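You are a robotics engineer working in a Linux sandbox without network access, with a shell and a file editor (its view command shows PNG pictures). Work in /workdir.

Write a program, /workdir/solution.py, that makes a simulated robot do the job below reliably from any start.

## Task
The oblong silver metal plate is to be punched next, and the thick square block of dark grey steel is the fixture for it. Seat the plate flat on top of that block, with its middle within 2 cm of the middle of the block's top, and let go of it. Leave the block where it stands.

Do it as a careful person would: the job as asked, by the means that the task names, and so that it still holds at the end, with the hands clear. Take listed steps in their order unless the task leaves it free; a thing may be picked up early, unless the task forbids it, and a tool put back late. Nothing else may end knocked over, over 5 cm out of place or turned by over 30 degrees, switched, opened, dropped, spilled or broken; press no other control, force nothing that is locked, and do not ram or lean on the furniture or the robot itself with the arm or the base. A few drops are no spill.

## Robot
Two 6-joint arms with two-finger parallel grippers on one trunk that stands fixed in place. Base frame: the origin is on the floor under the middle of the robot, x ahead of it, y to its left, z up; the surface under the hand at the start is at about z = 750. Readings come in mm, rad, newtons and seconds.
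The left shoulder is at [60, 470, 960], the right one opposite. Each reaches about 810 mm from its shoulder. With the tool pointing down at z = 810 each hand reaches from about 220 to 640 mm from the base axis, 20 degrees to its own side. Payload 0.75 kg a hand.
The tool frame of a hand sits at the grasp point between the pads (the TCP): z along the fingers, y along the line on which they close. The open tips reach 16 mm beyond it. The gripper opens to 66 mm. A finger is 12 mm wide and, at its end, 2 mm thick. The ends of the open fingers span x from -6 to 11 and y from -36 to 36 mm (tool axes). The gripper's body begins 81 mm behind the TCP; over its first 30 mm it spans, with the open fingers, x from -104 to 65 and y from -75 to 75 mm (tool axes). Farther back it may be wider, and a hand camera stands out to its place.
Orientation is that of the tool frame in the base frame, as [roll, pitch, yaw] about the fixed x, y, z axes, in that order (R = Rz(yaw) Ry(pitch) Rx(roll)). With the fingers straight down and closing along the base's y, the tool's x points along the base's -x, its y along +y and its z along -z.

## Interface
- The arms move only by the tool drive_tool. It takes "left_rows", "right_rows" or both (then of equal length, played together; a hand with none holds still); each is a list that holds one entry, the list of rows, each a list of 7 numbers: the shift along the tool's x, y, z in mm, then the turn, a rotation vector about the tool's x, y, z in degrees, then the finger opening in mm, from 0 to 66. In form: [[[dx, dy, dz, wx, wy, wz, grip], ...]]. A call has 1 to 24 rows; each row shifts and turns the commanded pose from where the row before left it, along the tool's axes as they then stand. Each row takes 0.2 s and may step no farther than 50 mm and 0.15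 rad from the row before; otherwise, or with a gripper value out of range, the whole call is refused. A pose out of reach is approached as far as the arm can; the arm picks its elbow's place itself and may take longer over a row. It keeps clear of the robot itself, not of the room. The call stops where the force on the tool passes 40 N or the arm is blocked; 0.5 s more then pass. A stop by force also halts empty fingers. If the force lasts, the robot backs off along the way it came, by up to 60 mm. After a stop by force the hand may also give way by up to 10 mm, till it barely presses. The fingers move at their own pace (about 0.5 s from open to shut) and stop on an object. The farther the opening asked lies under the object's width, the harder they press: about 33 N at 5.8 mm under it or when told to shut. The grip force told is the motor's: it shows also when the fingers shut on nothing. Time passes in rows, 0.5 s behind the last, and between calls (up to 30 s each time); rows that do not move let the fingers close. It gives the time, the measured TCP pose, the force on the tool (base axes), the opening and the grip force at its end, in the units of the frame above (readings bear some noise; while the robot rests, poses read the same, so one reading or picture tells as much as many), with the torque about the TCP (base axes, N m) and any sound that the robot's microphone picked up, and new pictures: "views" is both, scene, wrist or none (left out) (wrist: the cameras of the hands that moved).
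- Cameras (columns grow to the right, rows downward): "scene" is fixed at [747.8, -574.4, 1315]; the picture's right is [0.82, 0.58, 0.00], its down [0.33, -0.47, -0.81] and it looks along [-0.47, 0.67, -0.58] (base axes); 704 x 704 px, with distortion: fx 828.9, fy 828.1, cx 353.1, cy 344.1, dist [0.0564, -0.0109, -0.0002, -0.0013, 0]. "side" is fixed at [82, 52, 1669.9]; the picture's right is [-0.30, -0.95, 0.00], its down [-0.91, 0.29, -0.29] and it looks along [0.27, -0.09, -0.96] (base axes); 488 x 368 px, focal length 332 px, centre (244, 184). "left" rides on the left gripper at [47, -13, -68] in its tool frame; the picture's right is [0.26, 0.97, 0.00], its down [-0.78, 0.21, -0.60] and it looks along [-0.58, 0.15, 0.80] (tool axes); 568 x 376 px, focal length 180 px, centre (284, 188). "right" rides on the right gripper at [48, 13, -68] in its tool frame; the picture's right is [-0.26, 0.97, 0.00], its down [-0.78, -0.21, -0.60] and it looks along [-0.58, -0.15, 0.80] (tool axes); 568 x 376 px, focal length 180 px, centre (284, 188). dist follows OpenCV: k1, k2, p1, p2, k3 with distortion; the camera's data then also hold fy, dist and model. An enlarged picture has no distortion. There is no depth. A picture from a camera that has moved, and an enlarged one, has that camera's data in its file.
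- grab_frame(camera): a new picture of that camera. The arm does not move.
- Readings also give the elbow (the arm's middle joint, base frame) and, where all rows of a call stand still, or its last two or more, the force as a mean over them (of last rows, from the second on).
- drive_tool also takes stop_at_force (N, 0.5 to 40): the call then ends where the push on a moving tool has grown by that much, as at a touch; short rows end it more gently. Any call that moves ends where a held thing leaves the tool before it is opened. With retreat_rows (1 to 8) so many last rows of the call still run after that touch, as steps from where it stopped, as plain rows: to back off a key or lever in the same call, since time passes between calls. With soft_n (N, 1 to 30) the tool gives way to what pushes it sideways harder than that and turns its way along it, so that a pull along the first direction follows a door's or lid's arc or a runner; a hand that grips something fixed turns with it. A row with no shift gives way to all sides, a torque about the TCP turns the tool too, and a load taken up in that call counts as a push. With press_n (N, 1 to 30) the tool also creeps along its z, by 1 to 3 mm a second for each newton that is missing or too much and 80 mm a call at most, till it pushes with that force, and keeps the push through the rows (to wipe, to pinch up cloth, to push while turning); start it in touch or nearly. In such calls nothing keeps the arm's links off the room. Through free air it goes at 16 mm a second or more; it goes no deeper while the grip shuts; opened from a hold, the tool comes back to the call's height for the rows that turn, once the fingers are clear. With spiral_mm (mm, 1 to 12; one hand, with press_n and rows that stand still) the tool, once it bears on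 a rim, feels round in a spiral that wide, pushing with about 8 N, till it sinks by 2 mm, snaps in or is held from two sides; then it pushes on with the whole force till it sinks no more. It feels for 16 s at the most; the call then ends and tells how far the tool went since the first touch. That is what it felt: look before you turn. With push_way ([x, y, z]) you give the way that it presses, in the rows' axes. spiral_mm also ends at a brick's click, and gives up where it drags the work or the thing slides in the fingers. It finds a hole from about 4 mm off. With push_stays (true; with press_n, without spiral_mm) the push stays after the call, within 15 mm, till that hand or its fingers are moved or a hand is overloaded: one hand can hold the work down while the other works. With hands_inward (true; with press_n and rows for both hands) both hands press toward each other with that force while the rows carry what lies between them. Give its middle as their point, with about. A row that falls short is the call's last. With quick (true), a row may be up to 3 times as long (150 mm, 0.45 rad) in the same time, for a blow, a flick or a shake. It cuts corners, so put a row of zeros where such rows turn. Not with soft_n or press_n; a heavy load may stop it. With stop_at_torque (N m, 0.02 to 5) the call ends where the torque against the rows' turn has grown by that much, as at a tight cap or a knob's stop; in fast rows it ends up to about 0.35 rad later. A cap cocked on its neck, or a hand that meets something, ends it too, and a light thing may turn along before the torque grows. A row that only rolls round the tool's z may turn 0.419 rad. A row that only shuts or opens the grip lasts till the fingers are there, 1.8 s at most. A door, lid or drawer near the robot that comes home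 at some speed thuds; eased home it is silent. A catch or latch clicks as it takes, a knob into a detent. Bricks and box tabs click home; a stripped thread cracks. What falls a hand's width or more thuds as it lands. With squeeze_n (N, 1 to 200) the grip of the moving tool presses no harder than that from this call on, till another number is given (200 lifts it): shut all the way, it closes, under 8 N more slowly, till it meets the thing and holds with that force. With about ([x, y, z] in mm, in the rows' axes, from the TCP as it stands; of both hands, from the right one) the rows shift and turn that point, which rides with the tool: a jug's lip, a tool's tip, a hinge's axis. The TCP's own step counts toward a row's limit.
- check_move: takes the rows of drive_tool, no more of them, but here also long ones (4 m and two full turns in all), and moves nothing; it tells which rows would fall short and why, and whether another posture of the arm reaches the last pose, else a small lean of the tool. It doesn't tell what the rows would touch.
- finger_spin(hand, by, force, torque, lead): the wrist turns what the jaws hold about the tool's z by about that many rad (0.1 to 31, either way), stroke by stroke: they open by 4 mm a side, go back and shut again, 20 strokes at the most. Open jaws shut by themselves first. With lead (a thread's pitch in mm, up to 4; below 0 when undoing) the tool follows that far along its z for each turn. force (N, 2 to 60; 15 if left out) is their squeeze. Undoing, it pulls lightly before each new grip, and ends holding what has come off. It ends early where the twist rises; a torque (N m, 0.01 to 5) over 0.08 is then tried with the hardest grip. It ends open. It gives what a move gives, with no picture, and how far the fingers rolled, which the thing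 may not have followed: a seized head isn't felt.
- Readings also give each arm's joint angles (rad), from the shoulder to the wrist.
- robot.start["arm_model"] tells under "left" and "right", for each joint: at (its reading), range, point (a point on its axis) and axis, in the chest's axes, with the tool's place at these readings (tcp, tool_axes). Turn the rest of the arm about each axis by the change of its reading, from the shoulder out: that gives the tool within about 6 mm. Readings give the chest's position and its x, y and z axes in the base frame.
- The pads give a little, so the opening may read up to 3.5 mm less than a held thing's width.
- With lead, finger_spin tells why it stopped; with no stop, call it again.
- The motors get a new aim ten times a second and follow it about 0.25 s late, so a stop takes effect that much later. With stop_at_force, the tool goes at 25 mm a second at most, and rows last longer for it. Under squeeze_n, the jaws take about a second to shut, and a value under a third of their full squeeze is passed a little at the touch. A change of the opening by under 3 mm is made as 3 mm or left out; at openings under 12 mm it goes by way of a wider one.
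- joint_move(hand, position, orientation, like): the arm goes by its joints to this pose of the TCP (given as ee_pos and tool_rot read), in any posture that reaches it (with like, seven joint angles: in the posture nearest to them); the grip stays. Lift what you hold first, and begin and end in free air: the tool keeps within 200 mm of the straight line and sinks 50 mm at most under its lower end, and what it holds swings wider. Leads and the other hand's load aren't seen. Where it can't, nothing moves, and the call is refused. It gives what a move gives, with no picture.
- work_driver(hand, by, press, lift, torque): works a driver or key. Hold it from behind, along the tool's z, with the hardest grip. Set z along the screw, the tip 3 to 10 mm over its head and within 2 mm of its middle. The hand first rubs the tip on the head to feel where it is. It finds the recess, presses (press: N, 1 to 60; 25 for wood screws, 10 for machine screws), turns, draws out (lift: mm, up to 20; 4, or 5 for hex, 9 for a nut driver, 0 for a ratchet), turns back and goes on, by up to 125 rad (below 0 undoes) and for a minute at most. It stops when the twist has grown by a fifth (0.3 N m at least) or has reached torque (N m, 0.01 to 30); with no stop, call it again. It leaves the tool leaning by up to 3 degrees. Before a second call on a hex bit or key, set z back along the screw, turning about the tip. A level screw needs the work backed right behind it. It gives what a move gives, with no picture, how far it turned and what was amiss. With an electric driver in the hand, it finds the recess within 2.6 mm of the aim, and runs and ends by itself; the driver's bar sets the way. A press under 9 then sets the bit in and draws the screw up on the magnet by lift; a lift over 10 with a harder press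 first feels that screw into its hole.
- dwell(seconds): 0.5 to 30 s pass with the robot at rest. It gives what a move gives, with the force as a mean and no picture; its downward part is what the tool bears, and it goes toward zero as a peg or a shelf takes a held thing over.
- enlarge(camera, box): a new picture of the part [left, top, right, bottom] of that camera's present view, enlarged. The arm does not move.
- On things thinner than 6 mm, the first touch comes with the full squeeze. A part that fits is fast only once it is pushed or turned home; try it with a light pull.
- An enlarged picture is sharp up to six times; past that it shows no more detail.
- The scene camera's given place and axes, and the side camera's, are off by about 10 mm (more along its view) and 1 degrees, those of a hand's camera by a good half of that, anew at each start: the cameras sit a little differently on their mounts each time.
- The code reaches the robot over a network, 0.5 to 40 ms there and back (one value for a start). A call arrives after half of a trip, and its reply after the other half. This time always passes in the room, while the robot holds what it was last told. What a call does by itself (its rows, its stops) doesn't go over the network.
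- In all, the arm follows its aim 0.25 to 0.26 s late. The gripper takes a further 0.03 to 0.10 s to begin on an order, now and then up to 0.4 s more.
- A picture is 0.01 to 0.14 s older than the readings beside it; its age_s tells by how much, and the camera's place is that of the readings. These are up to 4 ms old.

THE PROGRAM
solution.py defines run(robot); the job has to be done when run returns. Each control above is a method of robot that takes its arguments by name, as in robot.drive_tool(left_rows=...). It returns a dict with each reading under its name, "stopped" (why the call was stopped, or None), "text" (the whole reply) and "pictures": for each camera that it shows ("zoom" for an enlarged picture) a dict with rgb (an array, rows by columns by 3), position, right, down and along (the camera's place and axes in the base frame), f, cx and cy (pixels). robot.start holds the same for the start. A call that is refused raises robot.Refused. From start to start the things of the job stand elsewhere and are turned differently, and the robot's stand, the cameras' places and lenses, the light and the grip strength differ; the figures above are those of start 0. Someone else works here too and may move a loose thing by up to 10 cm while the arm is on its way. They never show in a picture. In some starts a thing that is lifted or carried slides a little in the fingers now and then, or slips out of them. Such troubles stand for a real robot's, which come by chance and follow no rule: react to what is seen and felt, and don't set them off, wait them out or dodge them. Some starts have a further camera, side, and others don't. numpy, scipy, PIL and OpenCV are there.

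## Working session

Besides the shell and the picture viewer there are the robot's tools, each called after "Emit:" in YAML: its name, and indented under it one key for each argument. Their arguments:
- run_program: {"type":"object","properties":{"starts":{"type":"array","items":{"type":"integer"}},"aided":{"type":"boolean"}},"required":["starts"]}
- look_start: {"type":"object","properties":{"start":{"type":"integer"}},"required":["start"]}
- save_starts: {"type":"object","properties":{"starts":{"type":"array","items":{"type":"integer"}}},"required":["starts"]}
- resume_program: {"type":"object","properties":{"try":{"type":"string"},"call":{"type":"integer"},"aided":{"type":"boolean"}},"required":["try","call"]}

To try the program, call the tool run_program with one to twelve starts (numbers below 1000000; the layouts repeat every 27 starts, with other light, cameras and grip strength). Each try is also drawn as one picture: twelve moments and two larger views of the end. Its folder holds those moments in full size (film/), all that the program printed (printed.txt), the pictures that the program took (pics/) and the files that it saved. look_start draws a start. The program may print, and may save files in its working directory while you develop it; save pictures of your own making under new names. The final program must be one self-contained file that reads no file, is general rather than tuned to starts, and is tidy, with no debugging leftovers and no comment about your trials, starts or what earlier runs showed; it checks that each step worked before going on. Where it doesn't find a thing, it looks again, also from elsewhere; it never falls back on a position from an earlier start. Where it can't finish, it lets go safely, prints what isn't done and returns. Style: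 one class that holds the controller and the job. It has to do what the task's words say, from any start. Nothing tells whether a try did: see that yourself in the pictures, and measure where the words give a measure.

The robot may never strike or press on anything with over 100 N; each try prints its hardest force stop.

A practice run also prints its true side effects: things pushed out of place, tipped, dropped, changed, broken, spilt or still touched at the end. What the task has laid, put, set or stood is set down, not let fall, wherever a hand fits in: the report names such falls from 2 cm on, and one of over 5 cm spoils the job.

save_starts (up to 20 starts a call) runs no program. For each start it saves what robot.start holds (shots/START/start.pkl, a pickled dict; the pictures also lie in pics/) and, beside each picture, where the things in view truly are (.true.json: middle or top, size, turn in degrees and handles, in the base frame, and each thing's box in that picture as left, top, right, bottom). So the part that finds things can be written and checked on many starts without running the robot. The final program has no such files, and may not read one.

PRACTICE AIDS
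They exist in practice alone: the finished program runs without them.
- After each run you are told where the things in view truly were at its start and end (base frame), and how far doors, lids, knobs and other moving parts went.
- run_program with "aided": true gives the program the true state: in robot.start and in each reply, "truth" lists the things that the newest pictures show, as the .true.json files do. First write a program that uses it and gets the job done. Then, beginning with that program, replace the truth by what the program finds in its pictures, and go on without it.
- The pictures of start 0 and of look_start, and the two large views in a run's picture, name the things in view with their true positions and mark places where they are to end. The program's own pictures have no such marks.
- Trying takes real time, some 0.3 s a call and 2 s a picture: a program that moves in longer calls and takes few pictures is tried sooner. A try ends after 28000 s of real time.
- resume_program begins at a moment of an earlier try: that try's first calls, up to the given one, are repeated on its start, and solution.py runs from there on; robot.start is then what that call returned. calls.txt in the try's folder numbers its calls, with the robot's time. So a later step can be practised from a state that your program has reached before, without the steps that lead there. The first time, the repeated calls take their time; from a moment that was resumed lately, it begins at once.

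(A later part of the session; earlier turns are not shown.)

```bash
cd /workdir; cat dev/dbg.py; cat dev/drop.py; cat dev/sheet.py
```

```text
import pickle, time, traceback
np.set_printoptions(precision=1, suppress=True, linewidth=220)
LOG, TRUTH, VERBOSE = [], {}, True
MOST_ATTEMPTS = 7
ARM_MODEL = {'left': {'at': [0.81071, 0.53372, 0.0, 1.14912, 0.00175, 1.47149, 0.81001], 'range': [[-3.05433, 3.05433], [-1.81514, 1.22173], [0.0, 0.0], [0.03491, 3.10669], [-3.05433, 3.05433], [-1.8326, 2.19911], [-3.05433, 3.05433]], 'point': [[60.0, 470.0, -48.0], [60.0, 470.0, 0.0], [60.0, 470.0, 0.0], [200.5, 322.2, 228.0], [337.4, 178.2, 205.6], [405.9, 106.1, 194.4], [404.8, 107.0, 89.7]], 'axis': [[0.0, 0.0, -1.0], [0.7248, 0.689, 0.0], [0.0, 0.0, 0.0], [0.7248, 0.689, 0.0], [-0.6847, 0.7202, 0.1119], [0.7246, 0.6891, -0.0016], [0.0101, -0.0082, 0.9999]], 'slides': [False, False, False, False, False, False, False], 'tcp': [403.9, 107.8, -5.3], 'tool_axes': [[-1.0, -0.0003, 0.0093], [-0.0002, 1.0, 0.0082], [-0.0093, 0.0082, -0.9999]]}, 'right': {'at': [0.65851, 0.24522, 0.0, 1.41616, -0.0007, 1.49069, 0.65694], 'range': [[-3.05433, 3.05433], [-1.81514, 1.22173], [0.0, 0.0], [0.03491, 3.10669], [-3.05433, 3.05433], [-1.8326, 2.19911], [-3.05433, 3.05433]], 'point': [[60.0, -470.0, -48.1], [60.0, -470.0, 0.0], [60.0, -470.0, 0.0], [163.3, -390.1, 276.6], [320.8, -268.2, 258.5], [399.6, -207.2, 249.4], [398.8, -208.0, 144.7]], 'axis': [[0.0, 0.0, 1.0], [-0.612, 0.7909, 0.0], [0.0, 0.0, 0.0], [-0.612, 0.7909, 0.0], [0.7876, 0.6095, -0.0905], [-0.612, 0.7908, -0.0007], [-0.0079, -0.007, -0.9999]], 'slides': [False, False, False, False, False, False, False], 'tcp': [398.1, -208.6, 49.7], 'tool_axes': [[-1.0, -0.0009, 0.0071], [-0.0009, 1.0, -0.007], [-0.0071, -0.007, -1.0]]}}
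import builtins
TRACE = []
def print(*a):
    line = ' '.join(map(str, a)); TRACE.append(line)
    if line[:1] not in ' [': builtins.print(line)
def eul(T): return np.degrees(Rotation.from_matrix(T[:3, :3]).as_euler('ZYX'))
class Spy:
    def __init__(s, robot): s.r = robot; s.n = 0; s.t = 0; s.note(robot.start)
    def note(s, o):
        for t in o.get('truth', []): TRUTH[t['name']] = t
        s.t = o.get('time', s.t)
    def __getattr__(s, name):
        f = getattr(s.r, name)
        if name in ('start', 'Refused'): return f
        def g(**k):
            o = f(**k); s.n += 1; s.note(o)
            return o
        return g
def tp():
    if not TRUTH: return ''
    t = TRUTH.get('oblong blank backup plate'); b = TRUTH.get('steel punching block')
    return f"TRUE {t['centre']} {t['yaw']} {t['tilt']} B {b['centre'][:2]} {b['yaw']}" if t and b else ''
def wrap(name, after=None, before=False):
    f = getattr(PlateSeater, name)
    def g(s, *a, **k):
        if before: print(f'[{s.robot.n} {s.robot.t:.0f}s] == {name}', *[x for x in a if isinstance(x, str)], s.arm.name)
        r = f(s, *a, **k)
        if after: after(s, r, *a, **k)
        return r
    setattr(PlateSeater, name, g)
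for n in 'locate inspect draw_clear pick carry lower work_home set_aside withdraw'.split(): wrap(n, before=True)
def a_zoom(s, pic, cam, T, radius): LOG.append(dict(tag=str(s.robot.n), cam=cam, pic=pic, guess=T, radius=radius, known=dict(s.known), truth=dict(TRUTH)))
wrap('zoom', a_zoom)
def a_grab(s, pic, cam): LOG.append(dict(tag=str(s.robot.n), cam=cam, pic=pic, grab=True, tool=s.pose() if cam in HANDS else None, known=dict(s.known), truth=dict(TRUTH)))
wrap('grab', a_grab)
def a_measure(s, seen, cam, thing, guess, wide):
    line = f'  see#{s.robot.n} {cam} {thing}'
    if not seen: line += f' NONE at {guess[:3, 3]}'
    elif len(seen) == 2: D = s.on_block(); line += f' B {seen["block"][:3, 3]} {eul(seen["block"])} rel {D[:3, 3]} {eul(D)}'
    else:
        for n, T in seen.items(): line += f' {n[0].upper()} {T[:3, 3]} {eul(T)}'
    if s.held is not None: line += f' tip {apply(np.linalg.inv(squared(s.held, FINGERS_DOWN)), s.arm.tip)}'
    print(line, tp())
wrap('measure', a_measure)
def a_move(s, r, T):
    e = difference(s.pose(), T)
    if VERBOSE: print('  move', T[:3, 3].round(), 'lean', round(tilt_of(T @ FINGERS_DOWN)), 'miss', e[:3], np.degrees(e[3:]), 'push', round(s.push(), 1), 'F', s.reading('ft_force'))
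wrap('move', a_move)
_creep, _send, STEPS, SENDS = PlateSeater.creep, PlateSeater.send, [], []
def send(s, aims):
    z0, a0 = apply(s.pose(), s.arm.tip)[2], s.arm.aim
    try: _send(s, aims)
    finally:
        SENDS.append(dict(n=s.robot.n, arm=s.arm.name, a0=a0, sent=aims[-1], aim=s.arm.aim, q=s.joints(), F=s.reading('ft_force'), T=s.pose(), many=len(aims)))
    STEPS.append(f"{(s.forward(a0, s.arm.tip)[1] @ (aims[-1] - a0))[2]:.1f}/{apply(s.pose(), s.arm.tip)[2] - z0:.1f}/{s.push():.1f}")
PlateSeater.send = send
def creep(s, T, point, tol, *a, **k):
    n = s.robot.n; STEPS.clear()
    try: r = _creep(s, T, point, tol, *a, **k)
    finally: print(f'    free {s.arm.free:.1f} steps', *STEPS)
    e = difference(T @ level(*point), s.pose() @ level(*point))
    if VERBOSE: print('  creep', s.robot.n - n, r, 'left', e[:3] @ turn(UP * yaw_of(T @ FINGERS_DOWN)), np.degrees(e[3:]), 'F', s.reading('ft_force'))
    return r
PlateSeater.creep = creep
wrap('set_grip', lambda s, r, o: o < 60 and print('  grip', o, s.reading('opening'), s.reading('finger_force')))
_ff = find_fingers
def find_fingers(shots):
    r = _ff(shots); print('  fingers', r[0], round(r[1], 2), 'singles', *[f'{a} {b:.2f}' for a, b in (_ff([x]) for x in shots)]); return r
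def run(robot):
    spy = Spy(robot)
    if robot.start['time'] > 0:
        print('resumed with', sorted(robot.start))
        pics = {c: robot.grab_frame(camera=c)['pictures'][c] for c in ('scene', 'left', 'right')}
        spy.start = dict(robot.start, pictures=pics)
        if 'arm_model' not in robot.start: spy.start['arm_model'] = ARM_MODEL
    try:
        job = PlateSeater(spy)
        if robot.start['time'] > 0:
            for job.arm in job.arms.values(): job.arm.aim = job.joints()
        job.run()
    except Exception: traceback.print_exc(); print(traceback.format_exc())
    finally:
        print('calls', spy.n, 'time', spy.t); pickle.dump(LOG[:120], open('log.pkl', 'wb')); pickle.dump(SENDS, open('sends.pkl', 'wb')); open('trace.txt', 'w').write('\n'.join(TRACE) + '\n')


_carry, DROPPED = PlateSeater.carry, []
def carry(s):
    if DROPPED: return _carry(s)
    DROPPED.append(1)
    rng = np.random.default_rng(int(abs(s.robot.start['left_ee_pos'][0] * 10 + s.robot.start['right_ee_pos'][1] * 1000)))
    block = s.easiest_side(s.known['block'])
    back = s.known['plate'][:2, 3] - block[:2, 3]; a = np.arctan2(back[1], back[0]) + rng.uniform(-1, 1); r = rng.uniform(15, 70)
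    s.move(level(r * np.cos(a), r * np.sin(a), 0) @ s.offer(block, 0, 27))
    s.set_grip(AJAR); s.robot.grab_frame(camera=s.arm.name)
    t = TRUTH['oblong blank backup plate']; b = TRUTH['steel punching block']
    print('DROP r', round(r), 'lands', apply(np.linalg.inv(level(*b['centre'], np.radians(b['yaw']))), t['centre']), 'tilt', t['tilt'])
    raise RuntimeError('dropped')
PlateSeater.carry = carry
MOST_ATTEMPTS = 10
import sys, glob, os, cv2, numpy as np
d=sys.argv[1]; a,b=int(sys.argv[2]),int(sys.argv[3])
ps=sorted(glob.glob(d+'/pics/*.png'),key=lambda p:int(os.path.basename(p).split('_')[0]))
tiles=[]
for p in ps:
    n=os.path.basename(p)[:-4]
    if not a<=int(n.split('_')[0])<=b: continue
    im=cv2.imread(p); s=min(300/im.shape[1],200/im.shape[0]); im=cv2.resize(im,None,fx=s,fy=s,interpolation=cv2.INTER_AREA)
    t=np.zeros((200,300,3),np.uint8); t[:im.shape[0],:im.shape[1]]=im; cv2.putText(t,n,(3,15),0,0.5,(0,255,255),1); tiles.append(t)
print(len(tiles)); tiles=tiles[:30]
while len(tiles)%5: tiles.append(np.zeros_like(tiles[0]))
cv2.imwrite('dev/m1.png',np.vstack([np.hstack(tiles[i:i+5]) for i in range(0,len(tiles),5)]))
```

```bash
cd /workdir; sed -n 28,135p runs/056_start101/trace.txt | cut -c1-230
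```

```text
  grip 56.0 56.2 0.0
DROP r 57 lands [ 31.3 -49.9   4. ] tilt 36
Setback: dropped.
  move [ 398. -474.  991.] lean 0 miss [-2.1  0.6 -3.9] [1.7 0.4 0.2] push -9.8 F [0.6, 1.1, -9.4]
[42 47s] == inspect plate left
  move [400.  97. 868.] lean 15 miss [-0.6  3.8 -6.1] [1.2 0.1 0.1] push 4.9 F [-11.5, 13.4, 1.1]
  see#45 left plate NONE at [367.4  90.2 755. ] TRUE [422.0, 66.0, 764.0] 136.0 36 B [367.0, 87.0] 37.0
  see#46 left plate NONE at [475.4 248.4 755. ] TRUE [422.0, 66.0, 764.0] 136.0 36 B [367.0, 87.0] 37.0
  see#47 left plate NONE at [447.6 153.2 755. ] TRUE [422.0, 66.0, 764.0] 136.0 36 B [367.0, 87.0] 37.0
  see#48 left plate NONE at [474.7 155.  755. ] TRUE [422.0, 66.0, 764.0] 136.0 36 B [367.0, 87.0] 37.0
  see#49 left plate NONE at [370.   70.8 755. ] TRUE [422.0, 66.0, 764.0] 136.0 36 B [367.0, 87.0] 37.0
  see#50 left plate NONE at [486.2 121.2 755. ] TRUE [422.0, 66.0, 764.0] 136.0 36 B [367.0, 87.0] 37.0
  see#51 left plate NONE at [415.3  77.5 755. ] TRUE [422.0, 66.0, 764.0] 136.0 36 B [367.0, 87.0] 37.0
Setback: the plate is not seen where it was.
[51 52s] == locate plate left
  see#53 scene plate P [432.9  66.6 748.7] [140.2 -20.9  22.6] TRUE [422.0, 66.0, 764.0] 136.0 36 B [367.0, 87.0] 37.0
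[53 52s] == inspect plate left
  move [414.  83. 868.] lean 15 miss [ 1.7  1.1 -1.1] [ 0.3 -0.1  0.1] push 3.3 F [-11.0, 15.8, -0.8]
  see#56 left plate NONE at [ 527.1 -113.3  755. ] TRUE [422.0, 66.0, 764.0] 136.0 36 B [367.0, 87.0] 37.0
  see#57 left plate P [418.5  62.  763.4] [136.6 -35.1   6. ] TRUE [422.0, 66.0, 764.0] 136.0 36 B [367.0, 87.0] 37.0
[57 56s] == inspect block left
  move [345. 115. 883.] lean 15 miss [-0.1 -1.5 -0.7] [-0.4 -0.   0.2] push -7.8 F [12.1, -14.1, -2.5]
  see#60 left block B [363.1  84.4 768.4] [41.2  4.5 -1.1] rel [ 31.3 -51.3  -4.7] [ 9.5  0.2 35.9] TRUE [422.0, 66.0, 764.0] 136.0 36 B [367.0, 87.0] 37.0
  fingers [4.4 1.4 2.4] 0.53 singles [4.4 1.4 2.2] 0.44 [4.6 1.2 1.8] 0.59 [4.4 1.4 2.2] 0.53 [4.6 1.2 2.2] 0.57
[60 58s] == draw_clear left
  move [415.  68. 840.] lean 15 miss [-2.   1.9  1.3] [ 0.3  0.  -0.3] push 4.5 F [-13.3, 15.7, 1.3]
  grip 0 0.0 23.3
  move [426.  58. 791.] lean 15 miss [ 0.6 -1.  -0.9] [ 0.3  0.  -0.1] push 4.9 F [-13.4, 13.7, 4.0]
    free 4.9 steps -2.0/-0.6/5.8 -2.0/-1.9/3.9 -2.0/-0.3/4.3 -2.0/-0.4/4.2 -1.9/-2.4/3.7 -2.0/-1.6/5.1 -2.0/-1.2/5.8 -2.0/-1.5/5.8 -2.0/-0.5/6.6 -1.8/-2.4/5.8 -2.0/-4.8/4.1 -0.3/-0.7/3.8
  creep 12 False left [ 0.9 -0.8  0.3] [-0.4 -0.  -0. ] F [3.6, -4.7, 3.9]
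  grip 8.0 8.1 0.0
  move [ 399.  469. 1003.] lean 0 miss [-2.7 -0.4 -6.4] [-1.7  0.3 -0.1] push -9.3 F [-0.9, -1.8, -9.9]
[82 84s] == inspect plate right
  move [392.  29. 851.] lean 30 miss [ 4.5 -5.6 -8.7] [-1.6 -0.2 -0.2] push 4.5 F [-8.3, -14.9, 2.6]
  see#85 right plate NONE at [430.3  90.6 755. ] TRUE [422.0, 66.0, 763.0] 127.0 34 B [367.0, 87.0] 37.0
  see#86 right plate NONE at [463.  173.1 755. ] TRUE [422.0, 66.0, 763.0] 127.0 34 B [367.0, 87.0] 37.0
  see#87 right plate NONE at [422.4 193.3 755. ] TRUE [422.0, 66.0, 763.0] 127.0 34 B [367.0, 87.0] 37.0
  see#88 right plate NONE at [500.9 177.  755. ] TRUE [422.0, 66.0, 763.0] 127.0 34 B [367.0, 87.0] 37.0
  see#89 right plate NONE at [ 500.2 -107.6  755. ] TRUE [422.0, 66.0, 763.0] 127.0 34 B [367.0, 87.0] 37.0
  see#90 right plate NONE at [488.8 -37.6 755. ] TRUE [422.0, 66.0, 763.0] 127.0 34 B [367.0, 87.0] 37.0
  see#91 right plate NONE at [420.2  66.1 755. ] TRUE [422.0, 66.0, 763.0] 127.0 34 B [367.0, 87.0] 37.0
Setback: the plate is not seen where it was.
[91 90s] == locate plate right
  see#93 scene plate P [434.6  66.1 752.1] [131.8 -18.9  -2.1] TRUE [422.0, 66.0, 763.0] 127.0 34 B [367.0, 87.0] 37.0
[93 90s] == inspect plate right
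  move [403.  32. 851.] lean 30 miss [0.1 0.1 0.3] [ 0.1 -0.  -0. ] push 3.4 F [-10.8, -16.9, 0.9]
  see#96 right plate NONE at [430.  86. 755.] TRUE [422.0, 66.0, 763.0] 127.0 34 B [367.0, 87.0] 37.0
  see#97 right plate NONE at [462.4 171.2 755. ] TRUE [422.0, 66.0, 763.0] 127.0 34 B [367.0, 87.0] 37.0
  see#98 right plate NONE at [488.1 -38.7 755. ] TRUE [422.0, 66.0, 763.0] 127.0 34 B [367.0, 87.0] 37.0
  see#99 right plate NONE at [498.6 177.1 755. ] TRUE [422.0, 66.0, 763.0] 127.0 34 B [367.0, 87.0] 37.0
  see#100 right plate NONE at [455.6 220.8 755. ] TRUE [422.0, 66.0, 763.0] 127.0 34 B [367.0, 87.0] 37.0
  see#101 right plate NONE at [ 501.1 -108.8  755. ] TRUE [422.0, 66.0, 763.0] 127.0 34 B [367.0, 87.0] 37.0
  see#102 right plate P [416.   71.3 774.9] [128.8 -32.3  -1.7] TRUE [422.0, 66.0, 763.0] 127.0 34 B [367.0, 87.0] 37.0
[102 93s] == inspect block right
  move [337.  56. 870.] lean 25 miss [ 0.6 -1.3 -7.4] [-0.8 -0.4  0.1] push -8.2 F [0.3, -3.2, -8.7]
  see#105 right block B [361.9  94.2 780.3] [38.2 -2.2 -1.7] TRUE [422.0, 66.0, 763.0] 127.0 34 B [367.0, 87.0] 37.0
  fingers [ 3.2  4.2 -9.8] 0.58 singles [ 3.   4.  -9.8] 0.57 [ 3.   4.2 -9.6] 0.62 [ 3.2  4.2 -9.4] 0.58 [ 3.2  4.2 -9.8] 0.58
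[105 96s] == draw_clear right
  move [402.  47. 836.] lean 30 miss [-1.1  2.1  6. ] [0.3 0.1 0.2] push 5.0 F [-10.7, -17.1, 2.9]
  grip 0 0.0 26.2
  move [425.  66. 793.] lean 30 miss [-1.1  0.8  0.3] [ 0.3  0.3 -0.1] push 3.7 F [-13.8, -21.1, 3.4]
    free 4.5 steps -2.0/-1.2/4.7 -2.0/-3.5/4.7 -2.0/-2.1/5.6 -2.0/-0.5/5.0 -2.0/-1.9/4.1 -2.0/-1.1/4.1 -2.0/-1.6/5.2 -2.0/0.2/5.7 -1.9/-0.2/5.8 -1.9/-0.2/7.9 -1.3/-0.7/6.3 -1.7/-0.4/7.6 -1.3/-0.3/7.8 -1.3/-0.2/9.6 -0.7/-0.4/6.5 -1
  creep 19 True left [-0.9  1.4 -4.9] [ 0.  -0.1 -0. ] F [4.4, 2.8, 11.7]
    free 4.5 steps 0.0/-0.1/11.2 0.0/0.1/8.8 -1.0/-0.6/7.4 -1.4/-1.2/8.4 -1.1/-1.0/9.5 -0.8/-1.5/9.7 -0.4/-4.1/11.9 -0.0/0.0/10.3 -0.0/-0.1/13.8 -0.0/0.0/13.8 -0.0/-0.1/14.5 -0.0/-0.0/14.5 -0.0/-0.1/14.2 -0.0/0.0/14.6 -0.0/0.0/14.
  creep 37 True left [  0.8 -14.2   3.2] [ 2.2 -1.1 -0.2] F [-7.7, 16.1, 8.4]
  grip 8.0 8.1 0.0
[170 148s] == inspect plate right
  move [383.  39. 851.] lean 30 miss [ 1.3 -0.6 -5.1] [-0.1 -0.5 -0.3] push -7.4 F [11.1, 20.8, -4.7]
  see#173 right plate NONE at [464.5 174.6 755. ] TRUE [420.0, 67.0, 764.0] 127.0 37 B [367.0, 87.0] 37.0
  see#174 right plate NONE at [432.4  90.8 755. ] TRUE [420.0, 67.0, 764.0] 127.0 37 B [367.0, 87.0] 37.0
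  see#175 right plate NONE at [ 501.5 -108.7  755. ] TRUE [420.0, 67.0, 764.0] 127.0 37 B [367.0, 87.0] 37.0
  see#176 right plate NONE at [ 468.1 -107.9  755. ] TRUE [420.0, 67.0, 764.0] 127.0 37 B [367.0, 87.0] 37.0
  see#177 right plate NONE at [465.7 142.4 755. ] TRUE [420.0, 67.0, 764.0] 127.0 37 B [367.0, 87.0] 37.0
  see#178 right plate NONE at [500.6 179.1 755. ] TRUE [420.0, 67.0, 764.0] 127.0 37 B [367.0, 87.0] 37.0
  see#179 right plate NONE at [416.   71.3 755. ] TRUE [420.0, 67.0, 764.0] 127.0 37 B [367.0, 87.0] 37.0
Setback: the plate is not seen where it was.
[179 151s] == locate plate right
  see#181 scene plate P [430.5  67.4 748.5] [133.5 -16.6  30.9] TRUE [420.0, 67.0, 764.0] 127.0 37 B [367.0, 87.0] 37.0
  move [ 398. -474.  991.] lean 0 miss [-0.8  0.4 -2.3] [1.7 0.9 0.3] push 3.6 F [-12.5, 0.5, -4.8]
[184 161s] == inspect plate left
  move [415.  82. 872.] lean 15 miss [ 3.8  4.2 -4.9] [ 1.6 -0.5  0.3] push 5.0 F [-11.5, 13.9, 1.2]
  see#187 left plate NONE at [451.1 147.8 755. ] TRUE [420.0, 67.0, 764.0] 127.0 37 B [367.0, 87.0] 37.0
  see#188 left plate NONE at [591.9  24.3 755. ] TRUE [420.0, 67.0, 764.0] 127.0 37 B [367.0, 87.0] 37.0
  see#189 left plate NONE at [456.7  84.6 755. ] TRUE [420.0, 67.0, 764.0] 127.0 37 B [367.0, 87.0] 37.0
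  see#190 left plate NONE at [475. 148. 755.] TRUE [420.0, 67.0, 764.0] 127.0 37 B [367.0, 87.0] 37.0
  see#191 left plate NONE at [484.7 119.9 755. ] TRUE [420.0, 67.0, 764.0] 127.0 37 B [367.0, 87.0] 37.0
  see#192 left plate NONE at [474.  242.9 755. ] TRUE [420.0, 67.0, 764.0] 127.0 37 B [367.0, 87.0] 37.0
  see#193 left plate P [416.4  63.5 763.9] [126.9 -35.6   5.7] TRUE [420.0, 67.0, 764.0] 127.0 37 B [367.0, 87.0] 37.0
[193 165s] == inspect block left
  move [347. 110. 887.] lean 15 miss [ 1.2 -0.6 -0.9] [-0.4 -0.1  0.1] push -7.5 F [12.4, -14.4, -2.0]
  see#196 left block B [362.3  83.7 769.5] [41.1  4.1 -0.8] rel [ 30.3 -50.2  -5.6] [-0.3  0.5 36.8] TRUE [420.0, 67.0, 764.0] 127.0 37 B [367.0, 87.0] 37.0
  fingers [4.6 1.2 2. ] 0.56 singles [4.4 1.4 2.2] 0.53 [4.6 1.2 2.2] 0.57 [4.4 1.2 2. ] 0.57 [4.4 1.2 2. ] 0.57
[196 168s] == draw_clear left
  move [414.  69. 840.] lean 15 miss [-2.1  1.   0.3] [0.1 0.5 0.1] push 4.2 F [-14.3, 13.7, 1.2]
  grip 0 0.0 22.8
  move [424.  57. 791.] lean 15 miss [1.3 1.2 0.9] [ 0.  -0.2 -0.5] push 5.4 F [-12.0, 14.0, 4.5]
    free 5.4 steps -2.0/-2.5/5.8 -2.0/-1.0/6.0 -2.0/-1.2/5.9 -2.0/-2.2/4.9 -2.0/-1.0/5.1 -2.0/-2.2/5.3 -2.0/-1.5/6.2 -2.0/-0.5/5.9 -2.0/-0.4/7.1 -1.8/-3.5/3.9 -2.0/-1.9/5.2 -1.2/-0.5/5.5 -0.9/-1.1/5.5
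  creep 13 False left [ 0.3  0.1 -0.4] [-0.3 -0.1  0. ] F [1.2, 0.1, 5.5]
  grip 8.0 8.1 0.0
  move [ 400.  469. 1003.] lean 0 miss [-4.8 -0.8 -5. ] [-1.2  0.2  0.5] push -9.4 F [-0.4, -1.1, -9.7]
[220 196s] == inspect plate right
  move [384.  34. 851.] lean 30 miss [ 4.8 -4.8 -7.9] [-1.7 -0.7 -0.2] push 4.6 F [-8.0, -15.9, 2.6]
  see#224 right plate NONE at [430.2  90.5 755. ] TRUE [420.0, 67.0, 764.0] 127.0 37 B [367.0, 87.0] 37.0
  see#225 right plate NONE at [ 467.  -113.5  755. ] TRUE [420.0, 67.0, 764.0] 127.0 37 B [367.0, 87.0] 37.0
  see#226 right plate NONE at [501.8 181.6 755. ] TRUE [420.0, 67.0, 764.0] 127.0 37 B [367.0, 87.0] 37.0
  see#227 right plate NONE at [448.2 192.7 755. ] TRUE [420.0, 67.0, 764.0] 127.0 37 B [367.0, 87.0] 37.0
  see#228 right plate NONE at [588.2  16.5 755. ] TRUE [420.0, 67.0, 764.0] 127.0 37 B [367.0, 87.0] 37.0
  see#229 right plate NONE at [473.4 -53.  755. ] TRUE [420.0, 67.0, 764.0] 127.0 37 B [367.0, 87.0] 37.0
```

```bash
cd /workdir; ls runs/056_start101/pics | head -70 | tr '\n' ' '; python3 dev/sheet.py runs/056_start101 12 41
```

```text
000_left.json 000_left.png 000_right.json 000_right.png 000_scene.json 000_scene.png 000_side.json 000_side.png 001_scene.json 001_scene.png 002_zoom.json 002_zoom.png 003_scene.json 003_scene.png 004_zoom.json 004_zoom.png 008_right.json 008_right.png 009_zoom.json 009_zoom.png 012_right.json 012_right.png 013_zoom.json 013_zoom.png 016_zoom.json 016_zoom.png 019_zoom.json 019_zoom.png 021_zoom.json 021_zoom.png 040_zoom.json 040_zoom.png 044_right.json 044_right.png 052_left.json 052_left.png 053_zoom.json 053_zoom.png 054_zoom.json 054_zoom.png 055_zoom.json 055_zoom.png 056_zoom.json 056_zoom.png 057_zoom.json 057_zoom.png 058_zoom.json 058_zoom.png 059_zoom.json 059_zoom.png 060_scene.json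 060_scene.png 061_zoom.json 061_zoom.png 063_left.json 063_left.png 064_zoom.json 064_zoom.png 065_zoom.json 065_zoom.png 068_left.json 068_left.png 069_zoom.json 069_zoom.png 098_right.json 098_right.png 099_zoom.json 099_zoom.png 100_zoom.json 100_zoom.png 6
```

```bash
cd /workdir; python3 dev/sheet.py runs/056_start101 40 120; sed -n 135,290p runs/056_start101/trace.txt | grep -v "NONE" | cut -c1-200
```

```text
37
Setback: the plate is not seen where it was.
[230 202s] == locate plate right
  see#232 scene plate P [430.3  67.5 748. ] [133.4 -16.6  30.7] TRUE [420.0, 67.0, 764.0] 127.0 37 B [367.0, 87.0] 37.0
  move [ 398. -474.  991.] lean 0 miss [-1.4  1.7 -7.4] [1.8 0.5 0. ] push 3.4 F [-13.2, 1.3, -5.3]
[234 211s] == inspect plate left
  move [415.  82. 871.] lean 15 miss [ 2.8  3.8 -4.7] [ 1.  -0.2  0.4] push 5.9 F [-12.0, 13.5, 2.1]
  see#242 left plate P [417.2  62.8 764.3] [127.  -35.4   5.9] TRUE [420.0, 67.0, 764.0] 127.0 37 B [367.0, 87.0] 37.0
[242 216s] == inspect block left
  move [347.  99. 886.] lean 15 miss [-0.2 -2.6 -0.5] [ 0.1  0.3 -0.1] push -7.2 F [11.6, -13.9, -2.1]
  see#245 left block B [360.7  83.6 767.6] [41.   4.6 -0.9] rel [ 30.3 -50.   -4.9] [-0.3  0.1 36.8] TRUE [420.0, 67.0, 764.0] 127.0 37 B [367.0, 87.0] 37.0
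  fingers [4.4 1.2 2. ] 0.58 singles [4.4 1.2 2. ] 0.57 [4.4 1.2 2. ] 0.57 [4.4 1.2 2. ] 0.59 [4.4 1.2 2. ] 0.58
[245 219s] == draw_clear left
  move [412.  69. 839.] lean 15 miss [-0.   0.   2.1] [-0.5 -0.3 -0.3] push 3.5 F [-13.8, 14.3, 0.5]
  grip 0 0.0 23.0
  move [422.  57. 790.] lean 15 miss [-0.8  1.6  0. ] [0.1 0.1 0.2] push 5.7 F [-12.1, 14.6, 4.8]
    free 5.7 steps -2.0/-2.1/4.7 -2.0/-2.2/5.5 -2.0/-2.0/6.0 -2.0/0.5/5.3 -2.0/-1.1/4.5 -2.0/-1.9/3.7 -2.0/-0.5/4.8 -2.0/-0.1/6.9 -1.9/-3.3/5.5 -2.0/-3.0/5.2 -2.0/-1.6/6.1 -1.1/-2.2/4.5
  creep 12 False left [0.8 0.3 0.3] [-0.2 -0.2  0. ] F [-1.4, 0.1, 4.5]
  grip 8.0 8.1 0.1
  move [ 399.  469. 1003.] lean 0 miss [ 0.6 -0.3 -1.9] [-0.8  0.3 -0.3] push -8.9 F [-0.3, -1.2, -9.1]
[268 246s] == inspect plate right
  move [382.  34. 851.] lean 30 miss [ 2.3 -7.2 -8.7] [-1.9 -0.3 -0.3] push 5.1 F [-7.9, -15.8, 3.1]
Setback: the plate is not seen where it was.
[278 252s] == locate plate right
  see#280 scene plate P [431.4  65.8 746.3] [131.6 -19.3  31.4] TRUE [422.0, 65.0, 763.0] 127.0 34 B [367.0, 87.0] 37.0
  move [ 398. -474.  991.] lean 0 miss [-0.4  1.7 -6.6] [1.9 0.3 0.3] push 2.3 F [-12.0, 0.5, -5.7]
[282 261s] == inspect plate left
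  move [416.  81. 871.] lean 15 miss [ 2.7  3.6 -4.5] [ 1.2 -0.3  0.4] push 5.7 F [-12.9, 13.3, 1.8]
  see#289 left plate P [418.4  60.7 763.9] [127.3 -32.4   5.7] TRUE [422.0, 65.0, 763.0] 127.0 34 B [367.0, 87.0] 37.0
[289 266s] == inspect block left
  move [346.  99. 886.] lean 15 miss [ 2.2 -1.  -0.7] [ 0.2 -0.2 -0.3] push -7.1 F [12.0, -14.5, -1.8]
  see#292 left block B [360.9  83.8 767.7] [40.9  4.5 -0.9] rel [ 30.4 -52.4  -5.6] [-0.3  0.2 33.7] TRUE [422.0, 65.0, 763.0] 127.0 34 B [367.0, 87.0] 37.0
  fingers [4.4 1.2 2. ] 0.58 singles [4.4 1.2 2. ] 0.59 [4.4 1.2 2. ] 0.58 [4.4 1.4 2. ] 0.58 [4.6 1.2 1.8] 0.57
[292 268s] == draw_clear left
  move [414.  67. 838.] lean 15 miss [-3.3  0.   1.4] [-0.4  0.5  0.1] push 3.6 F [-13.8, 15.1, 0.5]
  grip 0 0.0 24.4
  move [424.  55. 789.] lean 15 miss [ 1.4  0.6 -0.1] [ 0.  -0.2 -0.1] push 4.4 F [-11.8, 14.0, 3.6]
    free 4.5 steps -2.0/-1.3/4.5 -2.0/-1.3/3.4 -2.0/-2.1/4.9 -2.0/-1.2/5.9 -1.9/-0.6/5.5 -2.0/-1.3/4.8 -2.0/-0.8/5.3 -2.0/-0.5/5.0 -2.0/-3.8/3.5 -2.0/-1.2/4.9 -2.0/-3.2/4.8 -0.9/-1.3/5.5 -0.1/-0.0/5.3
  creep 13 False left [ 0.5 -0.3 -0.2] [-0.3 -0.  -0.1] F [1.3, 0.5, 5.3]
  grip 8.0 8.1 0.1
  move [ 399.  469. 1003.] lean 0 miss [-2.4 -0.2 -4.7] [-1.1  0.2 -0. ] push -8.1 F [-0.6, -1.4, -8.5]
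[316 296s] == inspect plate right
  move [384.  32. 851.] lean 30 miss [ 4.  -4.3 -9.1] [-1.8 -0.5 -0. ] push 5.3 F [-7.8, -13.7, 3.6]
Setback: the plate is not seen where it was.
[326 302s] == locate plate right
  see#328 scene plate P [430.6  68.5 749.7] [134.5 -15.   30.5] TRUE [419.0, 68.0, 764.0] 127.0 39 B [367.0, 87.0] 37.0
  move [ 398. -474.  991.] lean 0 miss [-1.4  0.9 -6.5] [1.5 0.5 0.2] push 5.0 F [-13.5, 1.3, -4.0]
[330 311s] == inspect plate left
  move [415.  83. 871.] lean 15 miss [ 2.1  3.5 -2.9] [ 1.  -0.3  0.2] push 5.0 F [-12.0, 13.7, 1.1]
Setback: the plate is not seen where it was.
[339 316s] == locate plate left
  see#341 scene plate P [430.6  68.5 749.7] [134.5 -15.   30.5] TRUE [419.0, 68.0, 764.0] 127.0 39 B [367.0, 87.0] 37.0
[341 316s] == inspect plate left
  move [445.  84. 871.] lean 15 miss [ 0.3 -0.9 -0.4] [-0.1  0.4 -0.3] push 3.9 F [-22.0, 16.9, -1.3]
  see#344 left plate P [418.9  56.7 768.8] [126.8 -36.6   4.9] TRUE [419.0, 68.0, 764.0] 127.0 39 B [367.0, 87.0] 37.0
[344 322s] == inspect block left
  move [346.  99. 886.] lean 15 miss [ 0.9 -0.3 -0.4] [ 0.  -0.5  0.3] push -8.1 F [9.3, -9.9, -4.2]
  see#347 left block B [360.9  84.  767.8] [41.   4.5 -0.9] TRUE [419.0, 68.0, 764.0] 127.0 39 B [367.0, 87.0] 37.0
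  fingers [4.2 1.4 2.6] 0.58 singles [4.6 1.2 1.8] 0.57 [4.  1.4 2.8] 0.57 [4.2 1.4 2.6] 0.64 [4.2 1.4 2.6] 0.57
[347 327s] == pick left
  grip 56.0 55.5 0.0
  move [430.  54. 889.] lean 4 miss [-1.9 -0.9 -0.1] [ 0.1  0.2 -0.2] push 3.4 F [-21.9, 22.2, -3.7]
  see#350 left plate P [411.7  59.  763.3] [125.1 -37.2   6.3] TRUE [419.0, 68.0, 764.0] 127.0 39 B [367.0, 87.0] 37.0
  move [420.  55. 829.] lean 6 miss [ 1.8 -0.6  1.4] [-0.4 -0.4  0.1] push 4.8 F [4.5, -4.4, 5.6]
  see#352 left plate P [415.1  63.4 763.6] [125.9 -37.2   6.2] TRUE [419.0, 68.0, 764.0] 127.0 39 B [367.0, 87.0] 37.0
  move [424.  54. 792.] lean 5 miss [-1.3  1.1 -0.9] [0.4 0.6 0.1] push 5.0 F [-18.6, 18.5, 3.6]
  see#354 left plate P [417.4  66.4 763.9] [126.4 -37.2   6. ] TRUE [419.0, 68.0, 764.0] 127.0 39 B [367.0, 87.0] 37.0
    free 5.0 steps -1.7/-0.3/4.5 -1.8/-1.0/3.7 -1.9/-3.5/4.3 -0.7/-0.9/3.0
  creep 4 False left [-0.1 -0.9 -0.4] [-1.3 -0.9  0.1] F [-13.8, 13.9, 2.2]
    free 5.0 steps -2.0/-2.6/3.1 -2.0/-2.7/2.3 -1.6/0.2/2.3 -1.7/-2.2/3.3
  creep 4 False left [-0.3 -0.2 -0.7] [-1.8 -1.7 -0.1] F [7.3, -6.5, 3.6]
  grip 0 41.1 32.8
  see#365 left plate P [424.5  59.2 794. ] [126.7 -33.8   5.8] tip [-4.2 -0.3 -8.2] TRUE [426.0, 60.0, 794.0] 127.0 35 B [367.0, 87.0] 37.0
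[365 345s] == carry left
  move [373.  98. 813.] lean 31 miss [-0.3 -0.6 -4.5] [ 0.2 -0.2 -0. ] push -8.3 F [11.3, -9.9, -7.7]
  see#367 left block B [372.4  81.2 774.5] [-138.1   -2.9    1.6] rel [-3.5 -9.3 22. ] [-1.   4.6 -0.8] tip [-4.1 -0.3 -8.1] TRUE [364.0, 97.0, 790.0] 36.0 4 B [367.0, 87.0] 37.0
[367 350s] == lower left
  move [379.  91. 804.] lean 29 miss [-0.6  1.1  3.4] [-0.1 -0.1 -0.2] push 4.3 F [-14.8, 12.7, 3.5]
  see#369 left block B [372.   81.  774.2] [-138.2   -2.6    1.1] rel [-5.8 -1.1 20.4] [-0.   5.7  0.6] tip [-4.1 -0.3 -8.1] TRUE [371.0, 91.0, 788.0] 37.0 6 B [367.0, 87.0] 37.0
    free 4.5 steps -1.7/-2.1/4.4 -1.7/-0.7/3.9 -1.8/-0.5/5.1 -1.5/-2.2/4.0 -1.9/-0.8/4.4 -1.7/-2.5/5.2
  creep 6 False left [-0.7  0.1 -0.6] [ 0.   0.3 -0.2] F [-10.5, 8.3, 4.8]
  see#376 left block B [372.   81.8 773.7] [-138.1   -3.     1.5] rel [-1.3  0.5 11.9] [ 0.   6.6 -0.2] tip [-4.1 -0.3 -8.1] TRUE [369.0, 88.0, 780.0] 37.0 6 B [367.0, 87.0] 37.0
    free 4.5 steps -1.6/-1.3/4.2
  creep 1 False left [-0.7 -0.1 -1.2] [-0.6  0.3  0.1] F [-7.2, 6.5, 4.0]
  see#378 left block B [372.1  81.8 773.7] [-138.    -2.7    1.7] rel [-1.3  0.1 10.6] [-0.3  6.3 -0.4] tip [-4.1 -0.3 -8.1] TRUE [368.0, 88.0, 778.0] 37.0 6 B [367.0, 87.0] 37.0
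    free 4.5 steps -1.8/-1.5/4.5 -1.8/-0.8/8.1 -0.6/0.0/7.8 -0.7/0.0/8.2 -0.6/0.0/8.1 -0.6/0.0/10.6 -0.0/0.0/8.6 0.0/0.0/9.2 0.0/0.0/2.7 -1.9/0.0/7.8 -0.7/-0.1/9.2
  creep 11 True left [ 0.2 -0.7 -8.2] [ 0.1 -0.3  0.2] F [-2.3, 3.8, 9.1]
  see#390 left block B [372.4  82.  773.4] [-137.9   -2.7    1.6] rel [-0.6  1.1  8.4] [-0.3  5.7 -0.1] tip [-4.1 -0.3 -8.1] TRUE [368.0, 87.0, 776.0] 37.0 6 B [367.0, 87.0] 37.0
  grip 49.0 49.6 2.1
[392 367s] == work_home left
  move [373.  87. 838.] lean 13 miss [ 1.1 -0.1 -2.2] [ 0.1 -0.2  0.1] push -6.9 F [15.4, -14.9, -3.8]
  see#395 left block B [366.4  80.7 771.5] [-138.8   -3.     1.5] rel [-0.6  0.9  3.6] [-0.1  3.   3.4] TRUE [368.0, 87.0, 772.0] 37.0 5 B [367.0, 87.0] 37.0
  grip 0 0.0 22.8
  move [380.  60. 805.] lean 13 miss [-2.   0.8  2.8] [-0.   0.4  0.3] push 4.7 F [-13.4, 15.9, 3.0]
    free 4.7 steps -1.7/-1.8/4.5 -1.8/-0.0/4.0 -1.9/-0.9/3.0 -2.0/-1.4/3.6 -2.0/-3.6/4.6 -1.7/-2.7/3.5 -2.0/-0.7/4.3 -1.8/-0.5/4.2 -1.8/-3.9/3.3 -2.0/-1.6/6.2 -1.3/0.3/9.3
  creep 11 True left [ 0.3 -1.  -4.9] [0.1 0.3 0. ] F [-3.1, 4.2, 9.0]
    free 4.7 steps 0.0/0.0/7.2 -0.9/0.2/4.5 -1.7/-0.1/5.4 -1.4/-0.1/7.2 -0.9/-0.0/7.5 -0.8/-0.1/6.8 -1.0/-0.1/6.6 -1.0/0.1/7.4 -0.8/-0.1/9.2 0.0/-0.1/7.9 -0.7/0.0/10.1
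  creep 11 True left [ 0.1 -0.6 -4.7] [-0.7 -0.8  0.1] F [17.3, -16.8, 11.3]
  move [367.  85. 836.] lean 13 miss [ 0.2 -0.5 -3. ] [-0.1 -0.2 -0.4] push -8.8 F [13.5, -16.3, -5.9]
  see#424 left block B [366.1  81.8 771. ] [-138.7   -4.     1.5] rel [-0.1  0.3  3.6] [-0.   4.2  3.2] TRUE [368.0, 87.0, 772.0] 37.0 5 B [367.0, 87.0] 37.0
  grip 0 0.0 25.9
  move [379.  62. 805.] lean 14 miss [-0.1  1.3  3.4] [ 0.1 -0.1  0.4] push 4.3 F [-13.7, 15.1, 2.6]
    free 4.5 steps -2.0/-1.2/4.8 -1.9/-1.8/4.9 -1.9/-1.6/5.0 -1.8/-1.2/6.2 -1.5/-0.4/5.3 -1.7/-3.2/3.3 -2.0/-1.9/5.0 -1.8/-0.3/4.4 -2.0/-3.5/3.8 -2.0/-1.8/5.8 -1.6/0.0/7.7 -1.0/0.0/9.0 -0.6/-0.1/10.7
  creep 13 True left [ 0.3 -0.  -5.3] [-0.2  0.   0. ] F [-5.6, 7.9, 10.2]
    free 4.5 steps 0.0/-0.0/9.5 0.0/0.1/7.3 -1.1/-0.0/7.4 -1.0/0.0/7.5 -1.0/-0.1/8.6 -0.7/0.1/7.4 -1.0/-0.0/7.8 -0.9/-0.2/7.8 -0.9/-0.1/7.6 -1.0/0.2/8.9 -0.7/0.0/9.7
  creep 11 True left [-0.2  0.1 -5. ] [-0.8 -0.6  0.2] F [17.6, -19.0, 11.0]
  move [368.  87. 835.] lean 14 miss [-1.2 -0.9 -3.5] [-0.1  0.2 -0.6] push -8.1 F [14.4, -15.6, -5.2]
  see#455 left block B [364.9  82.9 771.3] [-138.8   -3.1    1.5] rel [-0.5 -0.1  3.5] [0.1 3.1 3.1] TRUE [366.0, 89.0, 772.0] 37.0 5 B [365.0, 89.0] 37.0
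  grip 0 0.0 24.4
  move [378.  63. 805.] lean 13 miss [1.7 1.3 2.8] [-0.1 -0.3  0.5] push 5.0 F [-13.4, 14.4, 3.4]
    free 5.0 steps -2.0/-2.0/4.9 -2.0/-1.8/4.6 -2.0/-1.3/4.4 -2.0/-0.2/4.1 -2.0/-1.9/4.0 -2.0/-0.4/3.8 -2.0/-4.0/3.0 -2.0/-1.9/5.0 -2.0/-1.9/3.9 -2.0/-0.4/4.7 -2.0/-0.7/8.5 -1.2/0.0/7.9 -1.4/0.0/9.2 -
  creep 16 True left [ 0.3 -1.3 -5.3] [ 0.2  0.2 -0. ] F [6.5, -5.2, 11.5]
    free 5.0 steps 0.1/-0.0/8.1 -1.3/-0.1/8.9 -1.0/-0.0/10.7 -0.5/0.1/11.1 0.1/0.0/10.2 -0.7/-0.1/9.4 -0.9/-0.0/10.6 -0.6/-0.1/10.4 -0.7/-0.1/11.4
  creep 9 True left [-0.4 -0.  -4.6] [-0.9 -1.   0.2] F [17.8, -19.4, 12.7]
  move [366.  88. 835.] lean 13 miss [ 0.7 -1.1 -4.3] [ 0.2  0.1 -0.2] push -8.4 F [13.4, -14.6, -5.7]
  see#487 left block B [364.3  83.3 770.8] [-138.8   -3.2    1.4] rel [-0.4 -0.1  3.4] [0.1 3.3 2.8] TRUE [366.0, 90.0, 772.0] 37.0 4 B [365.0, 89.0] 37.0
  grip 0 0.0 25.3
  move [377.  63. 804.] lean 13 miss [-0.3  0.2  5. ] [-0.2 -0.2  0.5] push 4.1 F [-13.7, 14.6, 2.4]
    free 4.5 steps -2.0/-2.3/4.9 -2.0/-1.9/4.9 -2.0/-2.2/5.1 -2.0/-1.9/5.4 -2.0/-0.7/5.0 -2.0/-0.3/4.5 -2.0/-3.5/3.4 -2.0/-0.4/4.6 -2.0/-2.4/3.0 -2.0/-1.6/4.1 -2.0/-0.9/8.0 -1.6/-0.1/10.2 -0.9/-0.1/12
  creep 13 True left [ 0.1 -0.2 -5.7] [-0.  -0.  -0.1] F [4.5, -3.8, 12.8]
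    free 4.5 steps 0.0/0.0/11.1 -0.6/0.0/10.0 -0.9/0.1/8.3 -1.4/0.0/8.6 -1.3/0.0/8.6 -1.3/-0.0/8.9 -1.2/0.0/9.2 -1.1/-0.2/10.3 -0.8/0.1/9.9 -0.9/0.2/10.4 -0.8/-0.3/10.7 -0.7/-0.1/13.1
  creep 12 True left [-0.2 -0.6 -4.8] [-0.6 -0.6 -0. ] F [13.1, -15.3, 14.1]
  move [365.  88. 835.] lean 13 miss [-0.3 -0.2 -3.9] [ 0.1  0.1 -0.5] push -8.5 F [12.8, -15.1, -5.8]
  see#519 left block B [363.4  85.  770.9] [-138.9   -4.1    1.4] rel [-0.1 -0.1  3.5] [0.1 4.2 2.5] TRUE [365.0, 91.0, 772.0] 37.0 4 B [364.0, 90.0] 37.0
  grip 0 0.0 25.9
```

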